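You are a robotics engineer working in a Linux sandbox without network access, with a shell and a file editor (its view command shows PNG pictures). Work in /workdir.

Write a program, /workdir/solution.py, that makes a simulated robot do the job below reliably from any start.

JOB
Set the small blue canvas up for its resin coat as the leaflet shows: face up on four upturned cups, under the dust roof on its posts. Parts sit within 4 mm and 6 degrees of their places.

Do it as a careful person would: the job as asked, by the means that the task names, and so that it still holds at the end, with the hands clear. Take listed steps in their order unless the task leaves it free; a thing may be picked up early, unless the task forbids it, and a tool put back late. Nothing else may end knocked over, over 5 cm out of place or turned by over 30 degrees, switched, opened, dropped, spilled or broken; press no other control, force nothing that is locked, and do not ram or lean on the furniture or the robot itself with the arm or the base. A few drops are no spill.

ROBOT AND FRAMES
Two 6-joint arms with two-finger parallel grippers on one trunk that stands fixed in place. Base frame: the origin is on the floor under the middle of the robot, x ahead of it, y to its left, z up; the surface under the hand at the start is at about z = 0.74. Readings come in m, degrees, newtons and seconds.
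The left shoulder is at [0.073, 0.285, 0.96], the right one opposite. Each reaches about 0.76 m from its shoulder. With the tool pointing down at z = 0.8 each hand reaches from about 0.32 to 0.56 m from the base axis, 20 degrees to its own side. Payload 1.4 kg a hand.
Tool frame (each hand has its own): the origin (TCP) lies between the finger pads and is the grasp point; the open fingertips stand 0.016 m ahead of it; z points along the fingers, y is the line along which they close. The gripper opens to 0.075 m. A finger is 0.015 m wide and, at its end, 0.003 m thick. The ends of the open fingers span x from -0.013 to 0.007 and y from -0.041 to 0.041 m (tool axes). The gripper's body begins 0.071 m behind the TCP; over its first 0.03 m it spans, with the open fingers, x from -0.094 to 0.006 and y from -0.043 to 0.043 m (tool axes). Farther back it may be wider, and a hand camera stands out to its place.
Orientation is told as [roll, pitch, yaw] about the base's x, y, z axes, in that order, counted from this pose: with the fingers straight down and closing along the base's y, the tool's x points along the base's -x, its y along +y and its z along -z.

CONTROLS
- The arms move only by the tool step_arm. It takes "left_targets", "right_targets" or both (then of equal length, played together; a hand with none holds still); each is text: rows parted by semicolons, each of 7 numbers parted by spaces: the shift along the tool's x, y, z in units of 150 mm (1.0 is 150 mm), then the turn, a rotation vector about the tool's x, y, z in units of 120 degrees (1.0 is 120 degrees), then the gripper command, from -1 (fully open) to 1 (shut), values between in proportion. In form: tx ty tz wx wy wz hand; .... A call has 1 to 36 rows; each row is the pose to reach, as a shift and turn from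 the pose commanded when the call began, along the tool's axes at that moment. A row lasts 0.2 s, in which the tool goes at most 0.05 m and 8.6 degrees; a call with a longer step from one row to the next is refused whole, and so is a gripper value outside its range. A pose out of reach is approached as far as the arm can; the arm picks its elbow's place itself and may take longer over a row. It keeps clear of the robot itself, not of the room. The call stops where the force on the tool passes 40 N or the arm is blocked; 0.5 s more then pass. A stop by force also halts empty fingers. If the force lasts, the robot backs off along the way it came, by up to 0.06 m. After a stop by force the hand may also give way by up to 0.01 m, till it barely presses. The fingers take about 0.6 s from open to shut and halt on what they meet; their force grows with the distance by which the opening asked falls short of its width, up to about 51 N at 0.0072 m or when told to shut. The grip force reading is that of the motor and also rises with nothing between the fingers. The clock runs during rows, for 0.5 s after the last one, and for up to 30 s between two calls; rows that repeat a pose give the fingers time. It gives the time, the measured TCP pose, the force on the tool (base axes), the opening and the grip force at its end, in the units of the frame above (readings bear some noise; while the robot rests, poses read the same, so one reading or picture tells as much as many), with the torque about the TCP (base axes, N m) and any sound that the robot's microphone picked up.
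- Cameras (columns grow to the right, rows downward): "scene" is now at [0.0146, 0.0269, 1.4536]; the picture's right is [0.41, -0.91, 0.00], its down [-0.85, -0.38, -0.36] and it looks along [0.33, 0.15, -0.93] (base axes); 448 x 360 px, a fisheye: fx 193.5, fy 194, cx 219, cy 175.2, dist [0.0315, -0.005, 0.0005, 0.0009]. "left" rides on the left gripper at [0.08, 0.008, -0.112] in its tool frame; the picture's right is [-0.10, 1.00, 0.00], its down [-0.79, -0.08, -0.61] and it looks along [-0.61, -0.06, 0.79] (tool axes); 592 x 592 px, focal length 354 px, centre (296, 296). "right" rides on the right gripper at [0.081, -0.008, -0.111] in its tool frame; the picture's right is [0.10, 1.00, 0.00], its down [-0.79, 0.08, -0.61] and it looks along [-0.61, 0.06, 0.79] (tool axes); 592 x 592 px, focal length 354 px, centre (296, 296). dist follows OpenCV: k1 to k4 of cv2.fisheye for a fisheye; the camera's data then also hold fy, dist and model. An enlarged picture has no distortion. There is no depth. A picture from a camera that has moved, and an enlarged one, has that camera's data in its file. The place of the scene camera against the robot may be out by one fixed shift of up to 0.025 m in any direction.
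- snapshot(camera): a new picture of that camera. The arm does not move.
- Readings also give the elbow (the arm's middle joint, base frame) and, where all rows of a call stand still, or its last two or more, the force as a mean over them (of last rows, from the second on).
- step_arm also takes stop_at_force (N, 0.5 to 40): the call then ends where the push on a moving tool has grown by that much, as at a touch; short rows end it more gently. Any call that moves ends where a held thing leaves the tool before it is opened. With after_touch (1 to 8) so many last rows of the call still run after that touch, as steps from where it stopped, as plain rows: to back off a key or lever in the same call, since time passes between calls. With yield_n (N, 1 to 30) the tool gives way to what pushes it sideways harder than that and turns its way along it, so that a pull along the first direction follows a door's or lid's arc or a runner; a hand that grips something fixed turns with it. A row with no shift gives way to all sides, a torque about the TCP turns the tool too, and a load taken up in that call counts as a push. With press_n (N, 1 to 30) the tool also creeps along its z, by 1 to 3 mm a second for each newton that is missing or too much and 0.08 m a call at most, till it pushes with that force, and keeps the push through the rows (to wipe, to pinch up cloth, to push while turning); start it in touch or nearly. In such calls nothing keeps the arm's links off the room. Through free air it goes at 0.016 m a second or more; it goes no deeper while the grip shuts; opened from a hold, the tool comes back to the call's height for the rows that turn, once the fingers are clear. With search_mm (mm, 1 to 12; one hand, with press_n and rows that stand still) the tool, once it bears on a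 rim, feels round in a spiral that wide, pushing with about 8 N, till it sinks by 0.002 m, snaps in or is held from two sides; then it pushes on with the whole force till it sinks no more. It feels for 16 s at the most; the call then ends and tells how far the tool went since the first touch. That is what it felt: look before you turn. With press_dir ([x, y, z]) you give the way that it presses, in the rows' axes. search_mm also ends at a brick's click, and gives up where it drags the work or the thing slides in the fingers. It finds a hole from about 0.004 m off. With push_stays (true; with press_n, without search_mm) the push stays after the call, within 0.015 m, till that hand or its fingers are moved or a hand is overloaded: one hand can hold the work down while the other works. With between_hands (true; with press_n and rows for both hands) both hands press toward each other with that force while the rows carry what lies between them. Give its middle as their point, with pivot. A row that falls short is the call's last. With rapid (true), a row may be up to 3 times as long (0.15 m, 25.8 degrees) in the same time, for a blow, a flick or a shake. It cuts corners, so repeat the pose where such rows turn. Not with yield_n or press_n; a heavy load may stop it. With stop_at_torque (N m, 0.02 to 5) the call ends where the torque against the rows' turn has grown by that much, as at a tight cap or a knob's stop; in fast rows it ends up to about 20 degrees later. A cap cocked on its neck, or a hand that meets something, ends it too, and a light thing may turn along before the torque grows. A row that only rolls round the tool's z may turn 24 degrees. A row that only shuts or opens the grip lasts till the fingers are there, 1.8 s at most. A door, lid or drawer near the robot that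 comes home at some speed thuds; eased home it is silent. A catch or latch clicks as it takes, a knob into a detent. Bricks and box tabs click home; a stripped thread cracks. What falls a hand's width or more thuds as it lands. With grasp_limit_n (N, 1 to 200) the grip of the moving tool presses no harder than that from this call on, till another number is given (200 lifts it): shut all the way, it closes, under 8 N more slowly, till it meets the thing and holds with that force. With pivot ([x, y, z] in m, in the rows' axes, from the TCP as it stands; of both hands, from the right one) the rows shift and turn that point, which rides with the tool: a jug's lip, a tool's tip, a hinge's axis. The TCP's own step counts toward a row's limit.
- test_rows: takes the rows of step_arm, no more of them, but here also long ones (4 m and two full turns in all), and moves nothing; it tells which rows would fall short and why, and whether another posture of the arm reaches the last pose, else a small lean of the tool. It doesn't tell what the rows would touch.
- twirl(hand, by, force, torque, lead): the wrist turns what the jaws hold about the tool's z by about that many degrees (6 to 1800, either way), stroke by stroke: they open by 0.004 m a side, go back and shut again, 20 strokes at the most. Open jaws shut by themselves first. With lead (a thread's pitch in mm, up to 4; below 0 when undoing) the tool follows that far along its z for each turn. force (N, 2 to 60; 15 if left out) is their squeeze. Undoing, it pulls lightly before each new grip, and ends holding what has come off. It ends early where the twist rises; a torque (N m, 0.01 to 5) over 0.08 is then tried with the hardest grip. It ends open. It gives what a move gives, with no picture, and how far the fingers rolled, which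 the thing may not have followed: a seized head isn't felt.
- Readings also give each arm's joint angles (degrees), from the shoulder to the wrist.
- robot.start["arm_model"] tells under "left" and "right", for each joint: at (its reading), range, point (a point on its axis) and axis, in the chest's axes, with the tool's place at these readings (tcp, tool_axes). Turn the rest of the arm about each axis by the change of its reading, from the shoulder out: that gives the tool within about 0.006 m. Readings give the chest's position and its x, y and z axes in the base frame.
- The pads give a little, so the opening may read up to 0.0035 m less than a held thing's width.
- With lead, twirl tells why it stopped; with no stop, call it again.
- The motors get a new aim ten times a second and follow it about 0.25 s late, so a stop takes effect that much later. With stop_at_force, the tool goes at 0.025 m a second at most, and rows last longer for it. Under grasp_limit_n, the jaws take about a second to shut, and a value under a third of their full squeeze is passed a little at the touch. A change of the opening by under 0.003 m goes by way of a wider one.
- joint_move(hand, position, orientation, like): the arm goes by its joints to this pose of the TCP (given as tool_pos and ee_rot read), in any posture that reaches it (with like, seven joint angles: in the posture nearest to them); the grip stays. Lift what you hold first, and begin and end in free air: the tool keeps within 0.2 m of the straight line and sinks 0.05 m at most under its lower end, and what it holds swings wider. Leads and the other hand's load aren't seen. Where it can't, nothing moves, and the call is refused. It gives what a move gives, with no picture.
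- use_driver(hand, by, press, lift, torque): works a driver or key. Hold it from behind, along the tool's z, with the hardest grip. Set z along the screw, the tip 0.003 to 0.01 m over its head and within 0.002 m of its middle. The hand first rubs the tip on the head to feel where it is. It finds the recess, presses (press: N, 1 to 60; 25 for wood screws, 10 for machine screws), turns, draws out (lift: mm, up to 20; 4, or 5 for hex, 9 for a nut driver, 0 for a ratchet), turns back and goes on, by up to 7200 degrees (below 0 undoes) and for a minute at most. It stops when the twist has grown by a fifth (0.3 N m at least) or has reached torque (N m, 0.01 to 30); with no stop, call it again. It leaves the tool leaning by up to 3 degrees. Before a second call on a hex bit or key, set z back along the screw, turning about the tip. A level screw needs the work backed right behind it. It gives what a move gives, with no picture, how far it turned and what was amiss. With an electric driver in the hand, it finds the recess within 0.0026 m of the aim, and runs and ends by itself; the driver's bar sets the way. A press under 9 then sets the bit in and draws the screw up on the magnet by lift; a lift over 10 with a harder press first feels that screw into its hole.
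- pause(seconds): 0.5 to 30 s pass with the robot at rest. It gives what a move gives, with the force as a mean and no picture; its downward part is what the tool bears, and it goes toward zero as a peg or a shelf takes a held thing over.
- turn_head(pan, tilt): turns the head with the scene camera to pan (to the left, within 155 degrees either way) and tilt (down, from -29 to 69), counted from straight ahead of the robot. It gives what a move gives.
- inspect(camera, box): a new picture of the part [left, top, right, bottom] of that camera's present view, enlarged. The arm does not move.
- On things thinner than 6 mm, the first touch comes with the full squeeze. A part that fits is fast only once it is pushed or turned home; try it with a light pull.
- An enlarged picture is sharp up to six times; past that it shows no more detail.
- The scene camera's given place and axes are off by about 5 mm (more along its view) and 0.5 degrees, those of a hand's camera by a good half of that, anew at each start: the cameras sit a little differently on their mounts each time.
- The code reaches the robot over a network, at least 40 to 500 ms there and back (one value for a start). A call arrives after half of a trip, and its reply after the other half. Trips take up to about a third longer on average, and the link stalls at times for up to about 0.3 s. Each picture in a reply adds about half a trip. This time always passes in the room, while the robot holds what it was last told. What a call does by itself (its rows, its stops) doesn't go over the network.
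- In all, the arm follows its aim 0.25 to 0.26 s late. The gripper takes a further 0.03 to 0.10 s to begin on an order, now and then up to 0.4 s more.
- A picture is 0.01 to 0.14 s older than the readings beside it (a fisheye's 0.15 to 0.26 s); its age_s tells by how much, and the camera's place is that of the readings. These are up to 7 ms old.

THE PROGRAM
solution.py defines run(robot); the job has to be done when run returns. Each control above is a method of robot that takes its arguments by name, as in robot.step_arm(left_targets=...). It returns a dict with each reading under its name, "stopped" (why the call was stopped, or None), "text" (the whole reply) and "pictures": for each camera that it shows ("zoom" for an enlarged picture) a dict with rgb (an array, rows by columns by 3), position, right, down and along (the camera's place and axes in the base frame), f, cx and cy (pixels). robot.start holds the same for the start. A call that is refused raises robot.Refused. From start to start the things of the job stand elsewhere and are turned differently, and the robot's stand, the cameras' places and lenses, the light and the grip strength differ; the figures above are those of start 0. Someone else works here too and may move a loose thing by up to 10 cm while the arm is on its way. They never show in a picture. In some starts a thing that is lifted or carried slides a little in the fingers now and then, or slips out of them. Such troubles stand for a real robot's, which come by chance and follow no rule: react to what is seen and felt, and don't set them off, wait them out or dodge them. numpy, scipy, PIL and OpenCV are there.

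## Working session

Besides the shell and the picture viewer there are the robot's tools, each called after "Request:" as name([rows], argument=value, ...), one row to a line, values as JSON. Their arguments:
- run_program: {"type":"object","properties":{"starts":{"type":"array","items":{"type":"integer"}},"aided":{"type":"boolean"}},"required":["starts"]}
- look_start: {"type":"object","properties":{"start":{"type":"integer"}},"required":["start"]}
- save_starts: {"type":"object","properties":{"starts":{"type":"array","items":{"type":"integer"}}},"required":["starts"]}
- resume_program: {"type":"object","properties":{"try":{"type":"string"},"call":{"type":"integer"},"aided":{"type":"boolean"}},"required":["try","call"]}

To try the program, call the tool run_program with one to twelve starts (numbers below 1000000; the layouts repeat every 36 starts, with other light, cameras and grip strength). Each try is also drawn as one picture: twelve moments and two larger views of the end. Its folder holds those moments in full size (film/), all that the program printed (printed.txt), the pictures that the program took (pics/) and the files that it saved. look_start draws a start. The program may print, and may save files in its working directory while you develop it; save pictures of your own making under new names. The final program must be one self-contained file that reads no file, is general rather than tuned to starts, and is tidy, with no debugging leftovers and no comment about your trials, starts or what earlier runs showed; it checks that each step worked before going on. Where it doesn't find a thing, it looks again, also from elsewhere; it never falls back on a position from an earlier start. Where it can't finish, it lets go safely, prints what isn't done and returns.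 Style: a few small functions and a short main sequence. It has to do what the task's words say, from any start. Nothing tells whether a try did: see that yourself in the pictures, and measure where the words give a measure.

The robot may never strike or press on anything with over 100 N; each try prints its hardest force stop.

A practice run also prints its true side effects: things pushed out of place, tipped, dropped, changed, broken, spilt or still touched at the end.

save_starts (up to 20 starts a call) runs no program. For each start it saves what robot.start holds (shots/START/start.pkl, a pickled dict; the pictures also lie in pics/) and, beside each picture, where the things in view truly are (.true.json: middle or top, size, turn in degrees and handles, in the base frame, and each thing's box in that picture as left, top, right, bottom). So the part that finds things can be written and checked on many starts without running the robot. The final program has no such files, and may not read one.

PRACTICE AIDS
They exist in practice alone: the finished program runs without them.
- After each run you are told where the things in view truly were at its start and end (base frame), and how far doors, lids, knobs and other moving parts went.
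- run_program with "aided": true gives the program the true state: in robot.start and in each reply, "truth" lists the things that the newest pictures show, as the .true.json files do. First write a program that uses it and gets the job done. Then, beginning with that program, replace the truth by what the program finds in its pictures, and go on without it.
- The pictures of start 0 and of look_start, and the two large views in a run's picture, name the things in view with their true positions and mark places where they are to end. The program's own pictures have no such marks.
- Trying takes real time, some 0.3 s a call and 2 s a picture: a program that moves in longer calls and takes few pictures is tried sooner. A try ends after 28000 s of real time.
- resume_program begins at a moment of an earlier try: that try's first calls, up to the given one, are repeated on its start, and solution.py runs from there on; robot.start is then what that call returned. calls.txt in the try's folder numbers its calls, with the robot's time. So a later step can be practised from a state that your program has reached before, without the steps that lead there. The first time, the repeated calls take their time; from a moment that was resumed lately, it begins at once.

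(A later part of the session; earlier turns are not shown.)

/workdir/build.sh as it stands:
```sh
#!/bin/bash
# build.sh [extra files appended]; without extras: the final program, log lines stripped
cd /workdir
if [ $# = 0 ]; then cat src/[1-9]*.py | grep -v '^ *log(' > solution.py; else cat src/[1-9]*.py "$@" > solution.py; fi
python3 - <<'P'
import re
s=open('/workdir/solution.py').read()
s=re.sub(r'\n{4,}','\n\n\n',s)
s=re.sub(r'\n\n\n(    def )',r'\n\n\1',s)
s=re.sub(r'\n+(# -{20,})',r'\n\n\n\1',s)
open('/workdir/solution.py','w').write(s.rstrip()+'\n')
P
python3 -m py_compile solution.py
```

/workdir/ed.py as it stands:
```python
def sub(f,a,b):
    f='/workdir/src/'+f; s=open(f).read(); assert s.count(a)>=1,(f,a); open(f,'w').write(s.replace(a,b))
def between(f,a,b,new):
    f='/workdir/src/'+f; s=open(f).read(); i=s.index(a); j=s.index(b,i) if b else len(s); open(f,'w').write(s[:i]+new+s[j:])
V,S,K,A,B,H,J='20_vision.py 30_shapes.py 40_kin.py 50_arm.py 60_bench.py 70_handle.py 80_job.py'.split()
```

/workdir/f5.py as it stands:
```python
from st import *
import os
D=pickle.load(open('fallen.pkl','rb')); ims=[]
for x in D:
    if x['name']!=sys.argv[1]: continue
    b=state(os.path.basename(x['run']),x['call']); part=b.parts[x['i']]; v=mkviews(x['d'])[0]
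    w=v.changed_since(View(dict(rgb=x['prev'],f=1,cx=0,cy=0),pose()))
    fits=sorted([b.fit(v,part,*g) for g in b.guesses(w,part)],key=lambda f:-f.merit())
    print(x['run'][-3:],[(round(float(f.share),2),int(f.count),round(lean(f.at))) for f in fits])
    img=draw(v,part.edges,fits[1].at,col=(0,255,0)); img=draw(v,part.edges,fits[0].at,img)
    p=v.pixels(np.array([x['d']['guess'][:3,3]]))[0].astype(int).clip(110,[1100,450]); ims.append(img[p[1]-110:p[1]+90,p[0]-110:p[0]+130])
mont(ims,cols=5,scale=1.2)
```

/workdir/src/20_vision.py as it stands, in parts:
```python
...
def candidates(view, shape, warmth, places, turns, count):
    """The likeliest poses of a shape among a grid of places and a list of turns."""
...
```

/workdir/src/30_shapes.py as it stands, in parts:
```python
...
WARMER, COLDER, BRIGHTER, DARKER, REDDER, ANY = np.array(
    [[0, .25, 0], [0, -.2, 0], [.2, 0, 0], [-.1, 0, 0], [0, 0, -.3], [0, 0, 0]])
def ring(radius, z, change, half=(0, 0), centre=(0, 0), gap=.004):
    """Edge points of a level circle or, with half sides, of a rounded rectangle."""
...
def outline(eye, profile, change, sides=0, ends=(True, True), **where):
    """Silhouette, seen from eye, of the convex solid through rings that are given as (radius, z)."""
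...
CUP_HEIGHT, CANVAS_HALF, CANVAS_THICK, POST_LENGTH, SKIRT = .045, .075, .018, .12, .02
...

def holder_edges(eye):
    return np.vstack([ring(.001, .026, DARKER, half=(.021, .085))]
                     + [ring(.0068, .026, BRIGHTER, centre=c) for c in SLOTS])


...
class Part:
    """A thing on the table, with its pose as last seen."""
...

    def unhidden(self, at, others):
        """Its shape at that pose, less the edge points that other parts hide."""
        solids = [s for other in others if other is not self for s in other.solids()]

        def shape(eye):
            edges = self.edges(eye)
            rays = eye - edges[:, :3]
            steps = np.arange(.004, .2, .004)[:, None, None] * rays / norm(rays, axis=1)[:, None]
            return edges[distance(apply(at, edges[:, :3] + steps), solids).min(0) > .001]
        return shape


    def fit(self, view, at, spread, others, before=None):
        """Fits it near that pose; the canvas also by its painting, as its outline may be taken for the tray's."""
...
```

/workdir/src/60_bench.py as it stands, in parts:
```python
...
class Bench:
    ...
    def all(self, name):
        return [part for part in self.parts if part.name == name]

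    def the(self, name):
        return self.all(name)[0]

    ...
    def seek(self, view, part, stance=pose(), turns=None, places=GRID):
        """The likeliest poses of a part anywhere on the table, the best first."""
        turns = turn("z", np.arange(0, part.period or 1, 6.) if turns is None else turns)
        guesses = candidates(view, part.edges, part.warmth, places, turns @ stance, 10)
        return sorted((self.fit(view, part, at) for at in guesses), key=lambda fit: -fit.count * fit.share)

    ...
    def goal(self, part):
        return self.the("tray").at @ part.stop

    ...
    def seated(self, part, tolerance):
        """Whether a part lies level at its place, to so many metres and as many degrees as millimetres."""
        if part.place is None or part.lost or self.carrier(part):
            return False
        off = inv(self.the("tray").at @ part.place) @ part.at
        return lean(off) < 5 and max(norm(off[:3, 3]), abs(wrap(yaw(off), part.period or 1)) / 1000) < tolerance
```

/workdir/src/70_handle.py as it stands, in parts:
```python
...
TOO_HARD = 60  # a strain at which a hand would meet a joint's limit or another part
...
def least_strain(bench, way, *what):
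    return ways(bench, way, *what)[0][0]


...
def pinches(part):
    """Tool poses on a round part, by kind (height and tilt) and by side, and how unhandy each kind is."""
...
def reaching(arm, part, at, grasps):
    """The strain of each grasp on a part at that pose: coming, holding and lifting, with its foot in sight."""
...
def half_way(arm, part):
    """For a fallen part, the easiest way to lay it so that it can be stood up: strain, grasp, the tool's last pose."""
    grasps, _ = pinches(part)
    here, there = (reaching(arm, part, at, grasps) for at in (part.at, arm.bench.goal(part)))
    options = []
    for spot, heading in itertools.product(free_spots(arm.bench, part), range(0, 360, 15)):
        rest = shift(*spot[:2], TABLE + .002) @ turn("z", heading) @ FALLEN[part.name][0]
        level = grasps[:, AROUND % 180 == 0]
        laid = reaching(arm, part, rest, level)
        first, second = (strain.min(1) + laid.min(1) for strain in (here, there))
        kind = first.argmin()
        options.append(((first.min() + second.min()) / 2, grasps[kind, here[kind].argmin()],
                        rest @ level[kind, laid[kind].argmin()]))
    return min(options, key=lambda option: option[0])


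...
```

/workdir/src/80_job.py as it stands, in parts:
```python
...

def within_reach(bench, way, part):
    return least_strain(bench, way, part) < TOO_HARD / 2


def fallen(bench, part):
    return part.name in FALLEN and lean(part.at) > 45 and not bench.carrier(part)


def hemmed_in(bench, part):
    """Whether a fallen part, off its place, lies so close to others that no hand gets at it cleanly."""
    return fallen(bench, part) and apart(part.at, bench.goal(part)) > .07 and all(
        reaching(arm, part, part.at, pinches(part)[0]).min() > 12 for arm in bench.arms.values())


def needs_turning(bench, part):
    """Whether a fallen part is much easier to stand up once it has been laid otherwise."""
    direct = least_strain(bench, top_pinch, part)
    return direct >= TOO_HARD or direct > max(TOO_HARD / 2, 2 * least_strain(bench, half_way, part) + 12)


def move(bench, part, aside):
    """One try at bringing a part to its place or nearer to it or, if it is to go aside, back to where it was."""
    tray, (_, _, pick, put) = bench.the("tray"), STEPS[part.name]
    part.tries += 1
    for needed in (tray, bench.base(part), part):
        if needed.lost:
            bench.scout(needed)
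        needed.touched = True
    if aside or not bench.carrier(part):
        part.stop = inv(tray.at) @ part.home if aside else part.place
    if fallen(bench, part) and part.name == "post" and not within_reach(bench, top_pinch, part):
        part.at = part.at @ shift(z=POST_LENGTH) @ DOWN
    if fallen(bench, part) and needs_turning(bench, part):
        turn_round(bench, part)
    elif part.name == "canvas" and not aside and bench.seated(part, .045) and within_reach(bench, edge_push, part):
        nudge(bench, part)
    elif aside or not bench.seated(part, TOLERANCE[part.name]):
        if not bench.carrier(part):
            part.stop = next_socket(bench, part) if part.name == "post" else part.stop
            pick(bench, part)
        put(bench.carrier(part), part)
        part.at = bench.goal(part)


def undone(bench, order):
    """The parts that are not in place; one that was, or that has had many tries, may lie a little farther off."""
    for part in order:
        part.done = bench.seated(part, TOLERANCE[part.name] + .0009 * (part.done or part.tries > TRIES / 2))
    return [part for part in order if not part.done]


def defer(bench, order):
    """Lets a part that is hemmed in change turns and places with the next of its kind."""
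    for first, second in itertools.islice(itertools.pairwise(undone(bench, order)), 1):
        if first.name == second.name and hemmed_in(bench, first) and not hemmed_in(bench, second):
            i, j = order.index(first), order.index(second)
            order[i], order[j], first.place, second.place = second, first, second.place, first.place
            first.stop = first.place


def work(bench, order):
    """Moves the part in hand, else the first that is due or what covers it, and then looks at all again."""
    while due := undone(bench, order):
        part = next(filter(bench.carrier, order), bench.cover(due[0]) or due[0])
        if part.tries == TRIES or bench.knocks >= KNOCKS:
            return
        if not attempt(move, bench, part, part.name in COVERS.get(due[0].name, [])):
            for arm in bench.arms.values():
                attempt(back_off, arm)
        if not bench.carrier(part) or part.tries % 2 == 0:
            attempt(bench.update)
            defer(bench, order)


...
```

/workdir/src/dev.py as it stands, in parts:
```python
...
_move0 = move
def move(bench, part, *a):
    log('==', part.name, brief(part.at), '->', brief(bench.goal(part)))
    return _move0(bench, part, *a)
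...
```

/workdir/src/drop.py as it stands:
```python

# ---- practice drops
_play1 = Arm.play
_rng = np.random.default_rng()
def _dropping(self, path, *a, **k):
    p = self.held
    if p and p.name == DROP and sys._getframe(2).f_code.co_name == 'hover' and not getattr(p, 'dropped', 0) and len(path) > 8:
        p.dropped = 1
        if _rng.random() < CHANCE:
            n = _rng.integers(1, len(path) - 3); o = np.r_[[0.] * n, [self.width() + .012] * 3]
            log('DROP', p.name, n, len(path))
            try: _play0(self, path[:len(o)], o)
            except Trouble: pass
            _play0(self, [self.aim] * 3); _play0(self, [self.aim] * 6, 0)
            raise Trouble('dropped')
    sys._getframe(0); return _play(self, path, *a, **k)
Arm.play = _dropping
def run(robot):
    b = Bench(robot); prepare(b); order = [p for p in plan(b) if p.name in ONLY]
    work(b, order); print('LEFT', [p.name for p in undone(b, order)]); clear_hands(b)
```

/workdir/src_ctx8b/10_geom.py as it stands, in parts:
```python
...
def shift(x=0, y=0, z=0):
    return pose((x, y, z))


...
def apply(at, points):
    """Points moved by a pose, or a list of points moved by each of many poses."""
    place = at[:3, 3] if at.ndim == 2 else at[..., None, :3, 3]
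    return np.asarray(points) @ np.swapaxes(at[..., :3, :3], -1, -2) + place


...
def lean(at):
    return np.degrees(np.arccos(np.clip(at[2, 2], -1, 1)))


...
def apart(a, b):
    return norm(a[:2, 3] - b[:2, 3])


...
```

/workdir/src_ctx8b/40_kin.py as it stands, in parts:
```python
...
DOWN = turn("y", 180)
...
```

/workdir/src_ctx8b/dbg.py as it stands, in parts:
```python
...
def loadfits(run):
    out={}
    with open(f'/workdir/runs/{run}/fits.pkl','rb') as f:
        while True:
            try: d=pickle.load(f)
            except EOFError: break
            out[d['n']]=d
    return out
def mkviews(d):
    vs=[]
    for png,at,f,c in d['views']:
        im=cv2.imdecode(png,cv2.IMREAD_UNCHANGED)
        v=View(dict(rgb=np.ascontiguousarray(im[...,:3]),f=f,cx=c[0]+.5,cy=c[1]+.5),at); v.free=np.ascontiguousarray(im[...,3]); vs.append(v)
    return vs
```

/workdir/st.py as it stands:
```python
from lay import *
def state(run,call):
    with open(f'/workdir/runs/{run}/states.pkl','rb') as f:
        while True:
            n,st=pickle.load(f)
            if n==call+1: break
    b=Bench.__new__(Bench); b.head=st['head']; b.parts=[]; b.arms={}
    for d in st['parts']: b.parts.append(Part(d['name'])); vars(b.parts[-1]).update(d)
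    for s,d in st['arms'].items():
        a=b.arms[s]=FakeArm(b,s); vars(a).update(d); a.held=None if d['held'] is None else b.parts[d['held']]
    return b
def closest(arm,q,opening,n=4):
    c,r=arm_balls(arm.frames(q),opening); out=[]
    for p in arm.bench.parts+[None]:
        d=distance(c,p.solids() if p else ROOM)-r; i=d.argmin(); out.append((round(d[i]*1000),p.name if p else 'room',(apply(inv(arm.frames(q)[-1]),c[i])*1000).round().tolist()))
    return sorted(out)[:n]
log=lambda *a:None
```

View /workdir/pics/m.png

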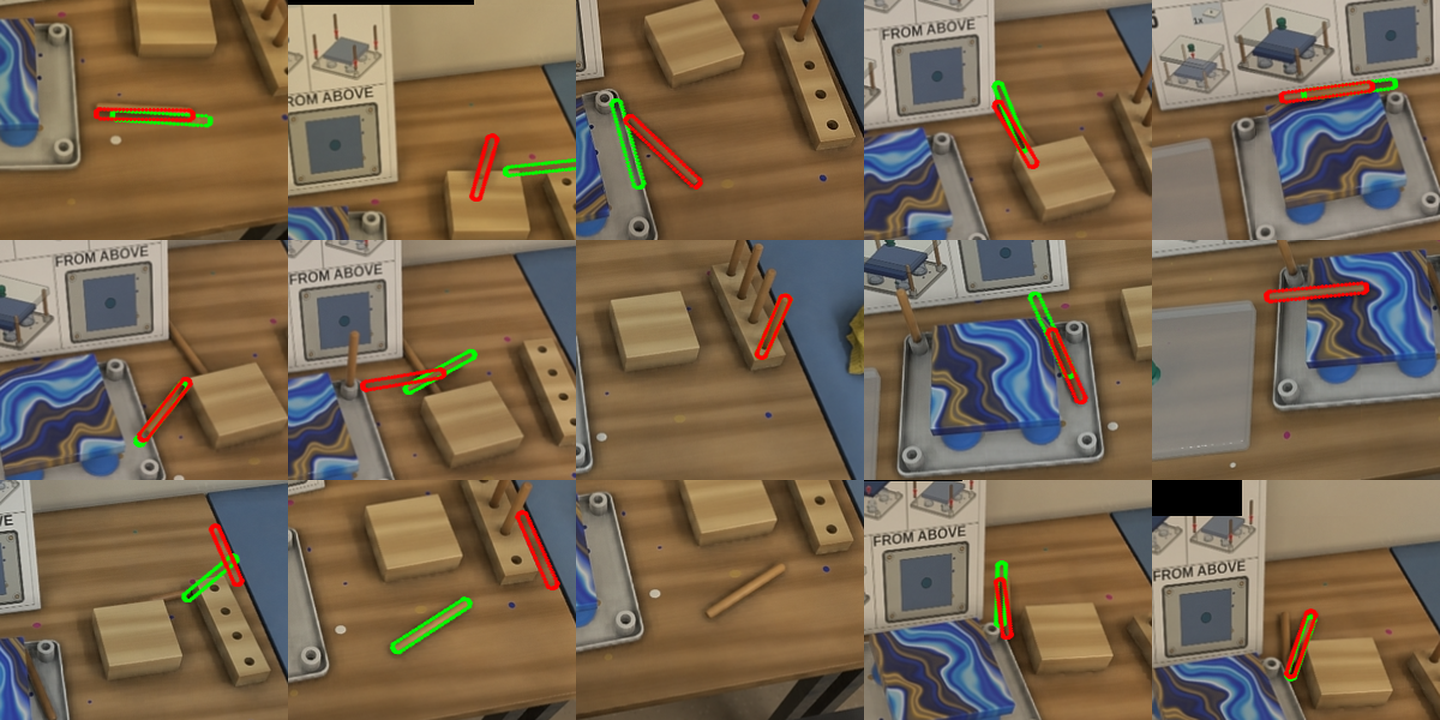

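```bash
cd /workdir && python3 - <<'E'
import sys; sys.path.insert(0,'/workdir')
from ed import *
sub(S,'''def holder_edges(eye):
    return np.vstack([ring(.001, .026, DARKER''','''def lying_post_edges(eye):
    """On wood only the shadows along its sides set it off."""
    return outline(eye, [(.006, .001), (.006, POST_LENGTH - .001)], DARKER + COLDER / 2, sides=24, gap=.0012)


def holder_edges(eye):
    return np.vstack([ring(.001, .026, DARKER''')
sub(S,'''    def unhidden(self, at, others):''','''    def edges_at(self, at):
        return lying_post_edges if self.name == "post" and lean(at) > 70 else self.edges

    def unhidden(self, at, others):''')
sub(S,"edges = self.edges(eye)\n            rays","edges = self.edges_at(at)(eye)\n            rays")
sub(B,"candidates(view, part.edges, part.warmth","candidates(view, part.edges_at(stance), part.warmth")
E
python3 f5.py post
```

```text
128 [(0.6, 48, 92), (0.42, 34, 97), (0.32, 51, 0), (0.31, 49, 0)]
128 [(0.63, 67, 0), (0.39, 63, 0), (0.44, 15, 93), (0.0, 0, 90)]
129 [(0.66, 49, 94), (0.41, 65, 0), (0.36, 57, 0), (0.31, 25, 89)]
130 [(0.68, 36, 90), (0.52, 32, 91), (0.31, 49, 0), (0.28, 44, 0)]
130 [(0.84, 67, 91), (0.41, 66, 0), (0.49, 23, 90), (0.34, 54, 0)]
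130 [(0.98, 43, 89), (0.65, 32, 89), (0.43, 64, 0), (0.33, 52, 0)]
130 [(0.37, 54, 0), (0.36, 57, 0), (0.4, 32, 90), (0.35, 28, 90)]
131 [(0.88, 99, 0), (0.88, 99, 0), (0.78, 32, 90), (0.36, 18, 90)]
131 [(0.94, 30, 90), (0.57, 46, 95), (0.38, 61, 0), (0.37, 38, 0)]
131 [(0.82, 60, 90), (0.72, 58, 89), (0.42, 67, 0), (0.36, 58, 0)]
131 [(0.64, 51, 91), (0.46, 50, 0), (0.34, 55, 0), (0.54, 13, 91)]
144 [(0.74, 59, 96), (0.44, 70, 0), (0.37, 56, 0), (0.4, 32, 90)]
144 [(0.54, 40, 89), (0.35, 56, 0), (0.34, 55, 0), (0.0, 0, 90)]
145 [(0.7, 39, 90), (0.46, 57, 0), (0.49, 39, 86), (0.33, 52, 0)]
145 [(0.88, 59, 95), (0.76, 56, 92), (0.59, 95, 0), (0.46, 39, 0)]
```

View /workdir/pics/m.png

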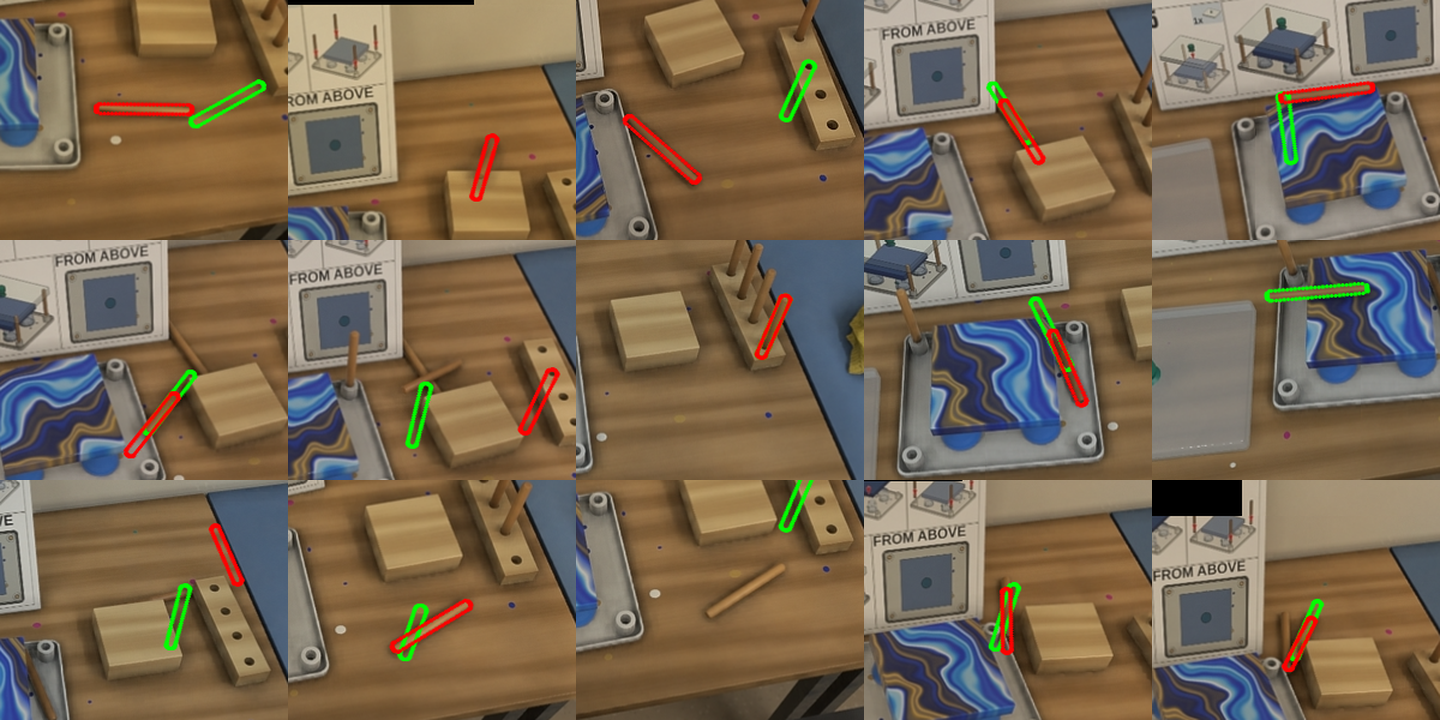

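```bash
cd /workdir && cat > f6.py <<'E'
from st import *
import os, lib
if not os.path.exists('lying.pkl'):
    S=[]
    for run in sorted(glob.glob('runs/047_*')):
        F=loadfits(os.path.basename(run)); seen={}
        tr=[x for x in pickle.load(open(run+'/truth0.pkl','rb'))+F[1]['truth'] if x['name']=='drip tray'][0]
        off=F[20]['parts'][0][1][:3,3]+[0,0,.013]-tr['centre']
        for n,d in F.items():
            if d['name']=='post' and d['by'][0] in('refit','register') and lean(d['guess'])>70:
                for t in d['truth']:
                    if t['name']=='roof post' and t['tilt']==90 and norm(apply(d['guess'],[0,0,.06])-t['centre']-off)<.015:
                        key=(d['by'][0],tuple(np.round(t['centre'],2))); seen[key]=seen.get(key,0)+1
                        if seen[key]<2: S.append((run[-3:],d,t['centre']+off))
    pickle.dump(S,open('lying.pkl','wb'))
S=pickle.load(open('lying.pkl','rb'))
for run,d,c in S:
    v=mkviews(d)[0]; P=[Part(n,a) for n,a,me in d['parts'] if not me]; part=Part('post',d['guess']); s=f"{run} {d['by'][0][:3]} z{c[2]:.3f} old {d['share']:.2f} {((apply(d['at'],[0,0,.06])-c)*1000).round().astype(int)}"
    for r,ch in [(.006,DARKER+COLDER/2),(.005,DARKER+COLDER/2),(.0055,.7*(DARKER+COLDER/2))]:
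        lib.lying_post_edges=lambda eye:outline(eye,[(r,.001),(r,.119)],ch,sides=24,gap=.0012)
        f=part.fit(v,d['guess'],d['spread'],P); s+=f" | {f.share:.2f} {((apply(f.at,[0,0,.06])-c)*1000).round().astype(int)}"
    print(s)
E
python3 f6.py
```

```text
128 ref z0.746 old 0.54 [-2  0  2] | 0.55 [-2  1  2] | 0.93 [-1  0  2] | 0.66 [ 4 18  2]
129 ref z0.746 old 0.81 [1 0 1] | 0.70 [2 1 2] | 0.88 [2 0 2] | 0.96 [2 0 2]
129 reg z0.746 old 0.71 [ 1  0 -2] | 0.84 [ 8  5 -8] | 0.68 [ 5  2 -4] | 0.78 [ 6  3 -6]
130 ref z0.746 old 0.43 [5 2 1] | 0.52 [11  2  2] | 0.84 [6 0 1] | 0.76 [5 1 1]
130 ref z0.813 old 0.83 [ 0 -1  1] | 0.60 [-3  0  2] | 0.83 [-2  0  3] | 0.83 [-1  0  2]
130 reg z0.813 old 0.97 [ 3  2 -3] | 0.71 [ 3  1 -3] | 0.56 [ 3  1 -1] | 0.55 [ 2  1 -1]
131 ref z0.750 old 1.00 [-2 -1  2] | 1.00 [-2 -1  2] | 1.00 [-2 -2  2] | 1.00 [-2 -1  2]
131 ref z0.813 old 0.97 [0 0 1] | 0.76 [ 0 -1  1] | 0.62 [-1 -1  2] | 0.87 [-1 -1  2]
131 reg z0.813 old 0.94 [ 1  6 -2] | 0.66 [ 1  5 -1] | 0.68 [-1 -4  2] | 0.67 [ 0 -3  2]
131 ref z0.746 old 0.41 [ 3 -1  2] | 0.62 [-3  0  1] | 0.75 [-2 -1  1] | 0.61 [-2  0  1]
131 reg z0.750 old 0.86 [ 0  0 -2] | 0.78 [-2 -3  0] | 0.76 [-2 -3  1] | 0.80 [-1 -2  0]
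131 ref z0.750 old 0.85 [-2 -1  2] | 0.82 [-2 -1  2] | 0.83 [-2 -2  2] | 0.79 [-2 -1  2]
131 reg z0.750 old 0.96 [ 1  1 -2] | 0.71 [-4  0  0] | 0.68 [-4  0  1] | 0.69 [-4  0  0]
131 ref z0.750 old 1.00 [-2 -1  2] | 1.00 [ 0 -1  2] | 1.00 [ 0 -2  2] | 1.00 [ 0 -1  2]
131 reg z0.750 old 0.89 [-1  1 -1] | 0.73 [-5 -1  1] | 0.71 [-4  0  1] | 0.69 [-4  0  1]
131 ref z0.750 old 0.85 [-10  -1   2] | 0.81 [ -7 -17   2] | 0.88 [ -5 -18   2] | 0.84 [ -6 -18   2]
144 ref z0.746 old 0.74 [ 2 -2  2] | 0.72 [ 2 -2  2] | 1.00 [ 1 -1  3] | 0.93 [ 2 -2  2]
144 ref z0.746 old 0.71 [-1  3  3] | 0.53 [3 1 2] | 0.76 [3 1 2] | 0.57 [3 1 2]
144 reg z0.746 old 0.40 [-3 -3  2] | 0.42 [-2  0 -1] | 0.39 [-1  0  0] | 0.50 [-1  2 -1]
145 ref z0.746 old 0.58 [-2  0  2] | 0.72 [-6  2  2] | 0.62 [-3  0  2] | 0.76 [-7  2  2]
145 reg z0.746 old 0.48 [0 1 3] | 0.48 [2 1 3] | 0.58 [0 1 3] | 0.60 [1 1 3]
145 ref z0.746 old 0.76 [-15  -9   2] | 0.56 [-5 -1  2] | 0.61 [-3 -1  2] | 0.62 [-4 -1  2]
145 ref z0.746 old 0.50 [ 3 -5  2] | 0.27 [-30  -3   2] | 0.55 [-2  3  2] | 0.25 [-34   4   2]
145 ref z0.746 old 0.52 [11 -1  2] | 0.63 [18 -5  3] | 0.56 [-2 -1  0] | 0.71 [ 0 -1  1]
145 reg z0.746 old 0.58 [ 2 -1  1] | 0.86 [4 0 0] | 0.80 [0 0 3] | 0.96 [2 0 2]
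145 reg z0.746 old 0.58 [-9 14  1] | 0.86 [-7 15  0] | 0.80 [-11  15   3] | 0.96 [-9 15  2]
145 ref z0.746 old 0.64 [-4  1  2] | 0.41 [-24   7   2] | 0.00 [-9  9  2] | 0.55 [-16  17   2]
145 reg z0.746 old 0.64 [2 1 1] | 0.75 [-1  1  6] | 0.76 [-1  2  5] | 0.80 [-3  1  7]
```

```bash
cd /workdir && python3 - <<'E'
import sys; sys.path.insert(0,'/workdir')
from ed import *
sub(S,"outline(eye, [(.006, .001), (.006, POST_LENGTH - .001)], DARKER + COLDER / 2, sides=24, gap=.0012)","outline(eye, [(.005, .001), (.005, POST_LENGTH - .001)], .8 * DARKER + .4 * COLDER, sides=24, gap=.0012)")
sub(J,'''    if fallen(bench, part) and part.name == "post" and not within_reach(bench, top_pinch, part):
        part.at = part.at @ shift(z=POST_LENGTH) @ DOWN
''','''    if fallen(bench, part) and part.name == "post":  # either end can be its foot
        part.at = min(part.at @ shift(z=POST_LENGTH) @ DOWN, part.at,
                      key=lambda at: least_strain(bench, top_pinch, part, at, bench.goal(part)))
''')
sub(J,'''    direct = least_strain(bench, top_pinch, part)
    return direct >= TOO_HARD or direct > max(TOO_HARD / 2, 2 * least_strain(bench, half_way, part) + 12)
''','''    return least_strain(bench, top_pinch, part) >= min(2 * least_strain(bench, half_way, part) + 10, TOO_HARD)
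''')
between(J,'def hemmed_in','def needs_turning','''def hemmed_in(bench, cup):
    """Whether a fallen cup, off its place, lies so close to others that no hand gets at it cleanly."""
    return fallen(bench, cup) and apart(cup.at, bench.goal(cup)) > .07 and all(
        reaching(arm, cup, cup.at, pinches(cup)[0]).min() > 12 for arm in bench.arms.values())


''')
between(J,'def defer','def work','''def defer(bench, order):
    """Lets a cup that is hemmed in change turns and places with the next one."""
    due = [part for part in undone(bench, order) if part.name == "cup"]
    if len(due) > 1 and hemmed_in(bench, due[0]) and not hemmed_in(bench, due[1]):
        first, second = due[:2]
        i, j = order.index(first), order.index(second)
        order[i], order[j], first.place, second.place = second, first, second.place, first.place
        first.stop = first.place


''')
between(J,'def within_reach','def fallen','')
sub(J,'''    elif part.name == "canvas" and not aside and bench.seated(part, .045) and within_reach(bench, edge_push, part):''','''    elif part.name == "canvas" and not aside and can_nudge(bench, part):''')
sub(J,'def move(','''def can_nudge(bench, canvas):
    return bench.seated(canvas, .045) and least_strain(bench, edge_push, canvas) < TOO_HARD / 2


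def move(''')
E
cat > /tmp/c.py <<'E'
DROP, CHANCE, ONLY = 'post', .4, ['post']
_plan0 = plan
def plan(b):
    b.the('canvas').name = 'canvas'
    return _plan0(b)
E
python3 - <<'E'
s=open('/workdir/src/drop.py').read()
s=s.replace("if _rng.random() < CHANCE:","if _rng.random() < CHANCE and not _S.get('drops', 0) >= 2:\n            _S['drops'] = _S.get('drops', 0) + 1")
open('/workdir/src/drop.py','w').write(s)
E
echo "DROP, CHANCE, ONLY = 'post', .45, ['cup', 'canvas', 'post']" > /tmp/c.py
./build.sh src/dev.py src/drop.py /tmp/c.py; python3 sum.py 047_start129 | cut -c1-900;  python3 sum.py 047_start131 | cut -c300-1500
```

```text
## 047_start129
41 cup r1.4 m#5 | 85 cup r0.8 m#1 | 113 cup r1.5 m#1 | 141 cup r0.9 m#1 | 169 canvas l8.2 way 9 8 slant -5 lay -87 18 m#1 | 195 canvas l0.8 left 5.7 4.1 left 2.2 1.1 left 1.3 0.0 | 215 post r1.6 m#1 f[0 0 -7] f[0 0 -22] | 253 post l1.8 m#1 f[0 0 -6] f[1 0 -22] | 286 post r2.0 m#2 f[0 0 -6 ] f[0 0 -20] | 327 post r1.8 @335 SOUND ['heard: thud'] @337 TROUBLE dropped | 358 post r1.8 m#1 f[0 0 -5] f[0 0 -21] | 399 post r23.7 m#2 f[-1 2 -4] f[0 8 -5] @423 TROUBLE a post does not enter its socket | 434 post m#3 f[0 0 -6] f[0 -1 -23 ] | 468 roof l1.3 m#3

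st does not come over its place | 325 post m#7 f[3 -3 0] @360 TROUBLE a post does not enter its socket | 371 post m#2 f[0 0 -7] f[1 -1 -19] | 401 post r2.6 @409 SOUND ['heard: thud'] @411 TROUBLE dropped | 433 post r2.8 @443 TROUBLE dropped | 464 post r27.4 m#2 f[0 -1 -13 ] f[-1 0 -18] | 501 canvas l0.9 left 4.9 2.2 left 3.0 0.9 left 3.1 -0.1 | 521 canvas l4.2 way -95 10 slant 20 lay -94 10 m#2 | 552 canvas l0.9 left 5.1 2.2 left 3.2 1.6 left 1.7 -1.1 | 572 post r3.3 @582 TROUBLE dropped | 602 post r22.5 @607 TROUBLE the post is not where it was | 625 post r42.4 @630 STOPPED step_arm stopped in row 3 (right hand): the force on the tool passed its limit at 40 N (the readings a @630 TROUBLE the right arm stopped: stopped in row 3 (right hand): the force on the tool passed its limit at 40 N ( | 651 post r29.3 @657 TROUBLE the fingers missed the post | 677 post r45.3 @682 STOPPED step_arm stopped in row 4 (right hand): the force on the tool passed its limit at 40 N (the readings a @682 TROUBLE the right arm stopped: stopped in row 4 (right hand): the force on the tool passed its limit at 40 N ( | 703 canvas l0.9 left -0.3 1.4 left -2.3 0.5 | 729 canvas l0.9 left -3.4 -2.9 | 753 canvas l
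```

```bash
cd /workdir && python3 - <<'E'
import sys; sys.path.insert(0,'/workdir')
from ed import *
sub(H,"((first.min() + second.min()) / 2, grasps","(np.hypot(first.min(), second.min()), grasps")
sub(J,"min(2 * least_strain(bench, half_way, part) + 10, TOO_HARD)","min(least_strain(bench, half_way, part) + 9, TOO_HARD)")
E
cp -r src src_ctx9; ./build.sh src/dev.py src/drop.py /tmp/c.py
```

```text
(no output)
```

Request:
run_program(starts=[146,147,149,151,152], aided=true)

```text
start 146: the program ran to its end; ended at 986 s after 518 calls; force stops 0; side effects: none; picture: runs/048_start146/film.png
truly, at the start (base frame, m): drip tray middle [0.429, 0.034, 0.753], turned -3.0 degrees; riser cup middle [0.31, -0.139, 0.762], turned -91.0 degrees; riser cup middle [0.306, -0.259, 0.762], turned -1.0 degrees; riser cup middle [0.336, -0.333, 0.762], turned -14.0 degrees; riser cup middle [0.384, -0.177, 0.762], turned -114.0 degrees; small blue canvas middle [0.521, -0.204, 0.784], turned -93.0 degrees; roof post middle [0.431, -0.337, 0.804], turned -90.0 degrees; roof post middle [0.475, -0.336, 0.804], turned -90.0 degrees; roof post middle [0.519, -0.336, 0.804], turned -90.0 degrees; roof post middle [0.563, -0.336, 0.804], turned -90.0 degrees; dust roof middle [0.422, 0.317, 0.766], turned 167.0 degrees; yellow t-shirt middle [0.443, -0.581, 0.766], its own corners (two of the hem, then the upper outer ends) [[0.461, -0.589, 0.741], [0.427, -0.531, 0.741], [0.405, -0.494, 0.745], [0.509, -0.654, 0.741]], the middle of its top edge [0.442, -0.466, 0.741], 24% lying open; canvas block middle [0.521, -0.204, 0.757], turned -93.0 degrees; post holder middle [0.497, -0.336, 0.753], turned -90.0 degrees; coating leaflet middle [0.677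, 0.111, 0.873], turned -90.0 degrees
truly, at the end (base frame, m): drip tray middle [0.429, 0.035, 0.753], turned -3.0 degrees; riser cup middle [0.477, -0.018, 0.766], turned -100.0 degrees; riser cup middle [0.376, -0.013, 0.766], turned 32.0 degrees; riser cup middle [0.382, 0.086, 0.766], turned 55.0 degrees; riser cup middle [0.481, 0.081, 0.766], turned -93.0 degrees; small blue canvas middle [0.427, 0.036, 0.798], turned 177.0 degrees; roof post middle [0.538, 0.114, 0.804], turned 106.0 degrees; roof post middle [0.529, -0.055, 0.804], turned -56.0 degrees; roof post middle [0.328, 0.125, 0.804], turned -130.0 degrees; roof post middle [0.319, -0.044, 0.804], turned -38.0 degrees; dust roof middle [0.422, 0.317, 0.766], turned 167.0 degrees; yellow t-shirt middle [0.443, -0.581, 0.766], its own corners (two of the hem, then the upper outer ends) [[0.461, -0.589, 0.741], [0.427, -0.531, 0.741], [0.405, -0.494, 0.745], [0.509, -0.654, 0.741]], the middle of its top edge [0.442, -0.466, 0.741], 24% lying open; red tape gun middle [0.445, 0.589, 0.769], turned 10.0 degrees
truly, parts that move: brown carton right bottom flap turns from 90 (shut) to 0 (open) degrees: -0 at the start, -0 to -0 on the way, -0 at the end; brown carton back bottom flap turns from 90 (shut) to 0 (open) degrees: 0 at the start, 0 to 0 on the way, 0 at the end
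Trouble: dropped
Trouble: dropped
LEFT []

start 147: the program ran to its end; ended at 953 s after 514 calls; force stops 0; side effects: none; picture: runs/048_start147/film.png
truly, at the start (base frame, m): drip tray middle [0.504, -0.033, 0.753], turned -82.0 degrees; riser cup middle [0.323, -0.139, 0.762], turned -155.0 degrees; riser cup middle [0.34, -0.244, 0.762], turned -108.0 degrees; riser cup middle [0.404, -0.378, 0.762], turned 8.0 degrees; riser cup middle [0.419, -0.217, 0.762], turned 5.0 degrees; small blue canvas middle [0.571, -0.257, 0.784], turned -88.0 degrees; roof post middle [0.488, -0.374, 0.804], turned -90.0 degrees; roof post middle [0.532, -0.374, 0.804], turned -90.0 degrees; roof post middle [0.576, -0.374, 0.804], turned -90.0 degrees; roof post middle [0.62, -0.375, 0.804], turned -90.0 degrees; dust roof middle [0.472, 0.279, 0.766], turned -172.0 degrees; yellow t-shirt middle [0.493, -0.631, 0.766], its own corners (two of the hem, then the upper outer ends) [[0.511, -0.639, 0.741], [0.477, -0.581, 0.741], [0.455, -0.544, 0.745], [0.559, -0.704, 0.741]], the middle of its top edge [0.492, -0.516, 0.741], 24% lying open; post holder middle [0.554, -0.374, 0.753], turned -90.0 degrees; canvas block middle [0.571, -0.257, 0.757], turned -88.0 degrees
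truly, at the end (base frame, m): drip tray middle [0.502, -0.032, 0.753], turned -82.0 degrees; riser cup middle [0.447, 0.01, 0.766], turned -153.0 degrees; riser cup middle [0.461, -0.088, 0.766], turned -94.0 degrees; riser cup middle [0.545, 0.025, 0.766], turned 4.0 degrees; small blue canvas middle [0.503, -0.032, 0.798], turned -82.0 degrees; roof post middle [0.573, 0.083, 0.804], turned -40.0 degrees; roof post middle [0.6, -0.125, 0.804], turned -63.0 degrees; roof post middle [0.572, -0.14, 0.759], turned 174.0 degrees; roof post middle [0.62, -0.372, 0.804], turned -90.0 degrees; dust roof middle [0.472, 0.279, 0.766], turned -172.0 degrees; yellow t-shirt middle [0.493, -0.631, 0.766], its own corners (two of the hem, then the upper outer ends) [[0.511, -0.639, 0.741], [0.477, -0.581, 0.741], [0.455, -0.544, 0.745], [0.559, -0.704, 0.741]], the middle of its top edge [0.492, -0.516, 0.741], 24% lying open; brown carton back bottom flap middle [0.372, 0.815, 0.751], turned to 0.0 degrees (shut 90.0, open 0.0)
truly, parts that move: brown carton back bottom flap turns from 90 (shut) to 0 (open) degrees: 0 at the start, 0 to 0 on the way, 0 at the end; brown carton right bottom flap turns from 90 (shut) to 0 (open) degrees: -0 at the start, -0 to -0 on the way, -0 at the end
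Trouble: dropped
Trouble: the post is not where it was
Trouble: the post is not where it was
Trouble: the post is not where it was
Trouble: the post is not where it was
Trouble: the post is not where it was
Trouble: the post is not where it was
Trouble: the post is not where it was
Trouble: the post is not where it was
Trouble: the post is not where it was
LEFT ['post', 'post']

start 149: the program ran to its end; ended at 670 s after 383 calls; force stops 0; side effects: none; picture: runs/048_start149/film.png
truly, at the start (base frame, m): drip tray middle [0.485, -0.047, 0.753], turned -96.0 degrees; riser cup middle [0.329, -0.258, 0.762], turned -167.0 degrees; riser cup middle [0.314, -0.384, 0.762], turned 129.0 degrees; riser cup middle [0.417, -0.367, 0.762], turned -6.0 degrees; riser cup middle [0.411, -0.274, 0.762], turned 176.0 degrees; small blue canvas middle [0.559, -0.309, 0.784], turned -92.0 degrees; roof post middle [0.527, -0.442, 0.804], turned -87.0 degrees; roof post middle [0.571, -0.439, 0.804], turned -87.0 degrees; roof post middle [0.615, -0.437, 0.804], turned -87.0 degrees; dust roof middle [0.445, 0.219, 0.766], turned -178.0 degrees; canvas block middle [0.559, -0.309, 0.757], turned -92.0 degrees; post holder middle [0.549, -0.441, 0.753], turned -87.0 degrees
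truly, at the end (base frame, m): drip tray middle [0.485, -0.047, 0.753], turned -96.0 degrees; riser cup middle [0.432, -0.092, 0.766], turned -142.0 degrees; riser cup middle [0.442, 0.008, 0.766], turned -152.0 degrees; small blue canvas middle [0.485, -0.046, 0.798], turned -96.0 degrees; roof post middle [0.484, -0.371, 0.759], turned 133.0 degrees; roof post middle [0.526, -0.441, 0.804], turned -87.0 degrees; roof post middle [0.57, -0.439, 0.804], turned -87.0 degrees; roof post middle [0.614, -0.437, 0.804], turned -87.0 degrees; dust roof middle [0.445, 0.219, 0.766], turned -178.0 degrees; brown carton back bottom flap middle [0.372, 0.765, 0.751], turned to 0.0 degrees (shut 90.0, open 0.0)
truly, parts that move: brown carton back bottom flap turns from 90 (shut) to 0 (open) degrees: 0 at the start, 0 to 0 on the way, 0 at the end; brown carton right bottom flap turns from 90 (shut) to 0 (open) degrees: -0 at the start, -0 to -0 on the way, -0 at the end
Trouble: dropped
Trouble: the post is not where it was
Trouble: the post is not where it was
Trouble: the post is not where it was
Trouble: the post is not where it was
Trouble: the post is not where it was
Trouble: the post is not where it was
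Trouble: the post is not where it was
Trouble: the post is not where it was
Trouble: the post is not where it was
LEFT ['post', 'post', 'post', 'post']

start 151: the program ran to its end; ended at 1083 s after 580 calls; force stops 0; side effects: none; picture: runs/048_start151/film.png
truly, at the start (base frame, m): drip tray middle [0.43, 0.093, 0.753], turned -91.0 degrees; riser cup middle [0.281, -0.153, 0.762], turned -103.0 degrees; riser cup middle [0.315, -0.379, 0.762], turned -173.0 degrees; riser cup middle [0.273, -0.262, 0.762], turned -160.0 degrees; riser cup middle [0.348, -0.247, 0.762], turned -179.0 degrees; small blue canvas middle [0.486, -0.157, 0.784], turned -76.0 degrees; roof post middle [0.448, -0.337, 0.804], turned -76.0 degrees; roof post middle [0.491, -0.326, 0.804], turned -76.0 degrees; roof post middle [0.534, -0.315, 0.804], turned -76.0 degrees; roof post middle [0.576, -0.304, 0.804], turned -76.0 degrees; dust roof middle [0.425, 0.351, 0.766], turned -175.0 degrees; yellow t-shirt middle [0.443, -0.581, 0.766], its own corners (two of the hem, then the upper outer ends) [[0.461, -0.589, 0.741], [0.427, -0.531, 0.741], [0.405, -0.494, 0.745], [0.509, -0.654, 0.741]], the middle of its top edge [0.442, -0.466, 0.741], 24% lying open; canvas block middle [0.486, -0.157, 0.757], turned -76.0 degrees; post holder middle [0.512, -0.321, 0.753], turned -76.0 degrees
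truly, at the end (base frame, m): drip tray middle [0.431, 0.094, 0.753], turned -90.0 degrees; riser cup middle [0.382, 0.143, 0.766], turned -69.0 degrees; riser cup middle [0.382, 0.043, 0.766], turned -167.0 degrees; riser cup middle [0.483, 0.143, 0.766], turned -179.0 degrees; small blue canvas middle [0.431, 0.093, 0.798], turned -90.0 degrees; roof post middle [0.517, 0.199, 0.804], turned -17.0 degrees; roof post middle [0.347, 0.199, 0.804], turned -61.0 degrees; roof post middle [0.516, -0.011, 0.804], turned 21.0 degrees; roof post middle [0.346, -0.011, 0.804], turned -30.0 degrees; dust roof middle [0.425, 0.351, 0.766], turned -175.0 degrees; yellow t-shirt middle [0.443, -0.581, 0.766], its own corners (two of the hem, then the upper outer ends) [[0.461, -0.589, 0.741], [0.427, -0.531, 0.741], [0.405, -0.494, 0.745], [0.509, -0.654, 0.741]], the middle of its top edge [0.442, -0.466, 0.741], 24% lying open; red tape gun middle [0.445, 0.589, 0.769], turned 10.0 degrees
truly, parts that move: brown carton right bottom flap turns from 90 (shut) to 0 (open) degrees: -0 at the start, -0 to -0 on the way, -0 at the end; brown carton back bottom flap turns from 90 (shut) to 0 (open) degrees: 0 at the start, 0 to 0 on the way, 0 at the end
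Trouble: the left arm stopped: stopped in row 15 (left hand): the held thing left the tool; the commanded pose is now the measured one
Trouble: dropped
Trouble: the fingers missed the post
Trouble: the fingers missed the post
Trouble: dropped
Trouble: the fingers missed the post
LEFT []

start 152: the program ran to its end; ended at 582 s after 389 calls; force stops 0; side effects: none; picture: runs/048_start152/film.png
truly, at the start (base frame, m): drip tray middle [0.473, -0.119, 0.753], turned 88.0 degrees; riser cup middle [0.715, -0.324, 0.762], turned 6.0 degrees; riser cup middle [0.359, -0.294, 0.762], turned 95.0 degrees; riser cup middle [0.331, -0.403, 0.762], turned -4.0 degrees; riser cup middle [0.405, -0.406, 0.762], turned 99.0 degrees; small blue canvas middle [0.544, -0.353, 0.784], turned -86.0 degrees; roof post middle [0.599, -0.489, 0.804], turned -94.0 degrees; roof post middle [0.643, -0.492, 0.804], turned -94.0 degrees; dust roof middle [0.449, 0.187, 0.766], turned -170.0 degrees; canvas block middle [0.544, -0.353, 0.757], turned -86.0 degrees; post holder middle [0.577, -0.487, 0.753], turned -94.0 degrees; yellow t-shirt middle [0.493, -0.731, 0.766], its own corners (two of the hem, then the upper outer ends) [[0.511, -0.739, 0.741], [0.477, -0.681, 0.741], [0.455, -0.644, 0.745], [0.559, -0.804, 0.741]], the middle of its top edge [0.492, -0.616, 0.741], 24% lying open
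truly, at the end (base frame, m): drip tray middle [0.473, -0.119, 0.753], turned 88.0 degrees; riser cup middle [0.526, -0.071, 0.766], turned 70.0 degrees; riser cup middle [0.426, -0.067, 0.766], turned 126.0 degrees; riser cup middle [0.42, -0.167, 0.766], turned 36.0 degrees; riser cup middle [0.522, -0.171, 0.766], turned 133.0 degrees; small blue canvas middle [0.474, -0.12, 0.798], turned -2.0 degrees; roof post middle [0.579, -0.059, 0.786], turned 77.0 degrees; roof post middle [0.555, -0.485, 0.804], turned -94.0 degrees; roof post middle [0.599, -0.488, 0.804], turned -94.0 degrees; roof post middle [0.643, -0.492, 0.804], turned -94.0 degrees; dust roof middle [0.449, 0.187, 0.766], turned -170.0 degrees; brown carton back bottom flap middle [0.372, 0.715, 0.751], turned to 0.0 degrees (shut 90.0, open 0.0)
truly, parts that move: brown carton back bottom flap turns from 90 (shut) to 0 (open) degrees: 0 at the start, 0 to 0 on the way, 0 at the end; brown carton right bottom flap turns from 90 (shut) to 0 (open) degrees: -0 at the start, -0 to -0 on the way, -0 at the end; brown carton right wall turns from 90 (shut) to 0 (open) degrees: 2 at the start, 2 to 2 on the way, 2 at the end
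Trouble: the cup is not where it was
Trouble: dropped
Trouble: no arm gets at the post
Trouble: no arm gets at the post
Trouble: no arm gets at the post
Trouble: no arm gets at the post
Trouble: no arm gets at the post
Trouble: no arm gets at the post
Trouble: no arm gets at the post
Trouble: no arm gets at the post
Trouble: no arm gets at the post
LEFT ['post', 'post', 'post', 'post']
```

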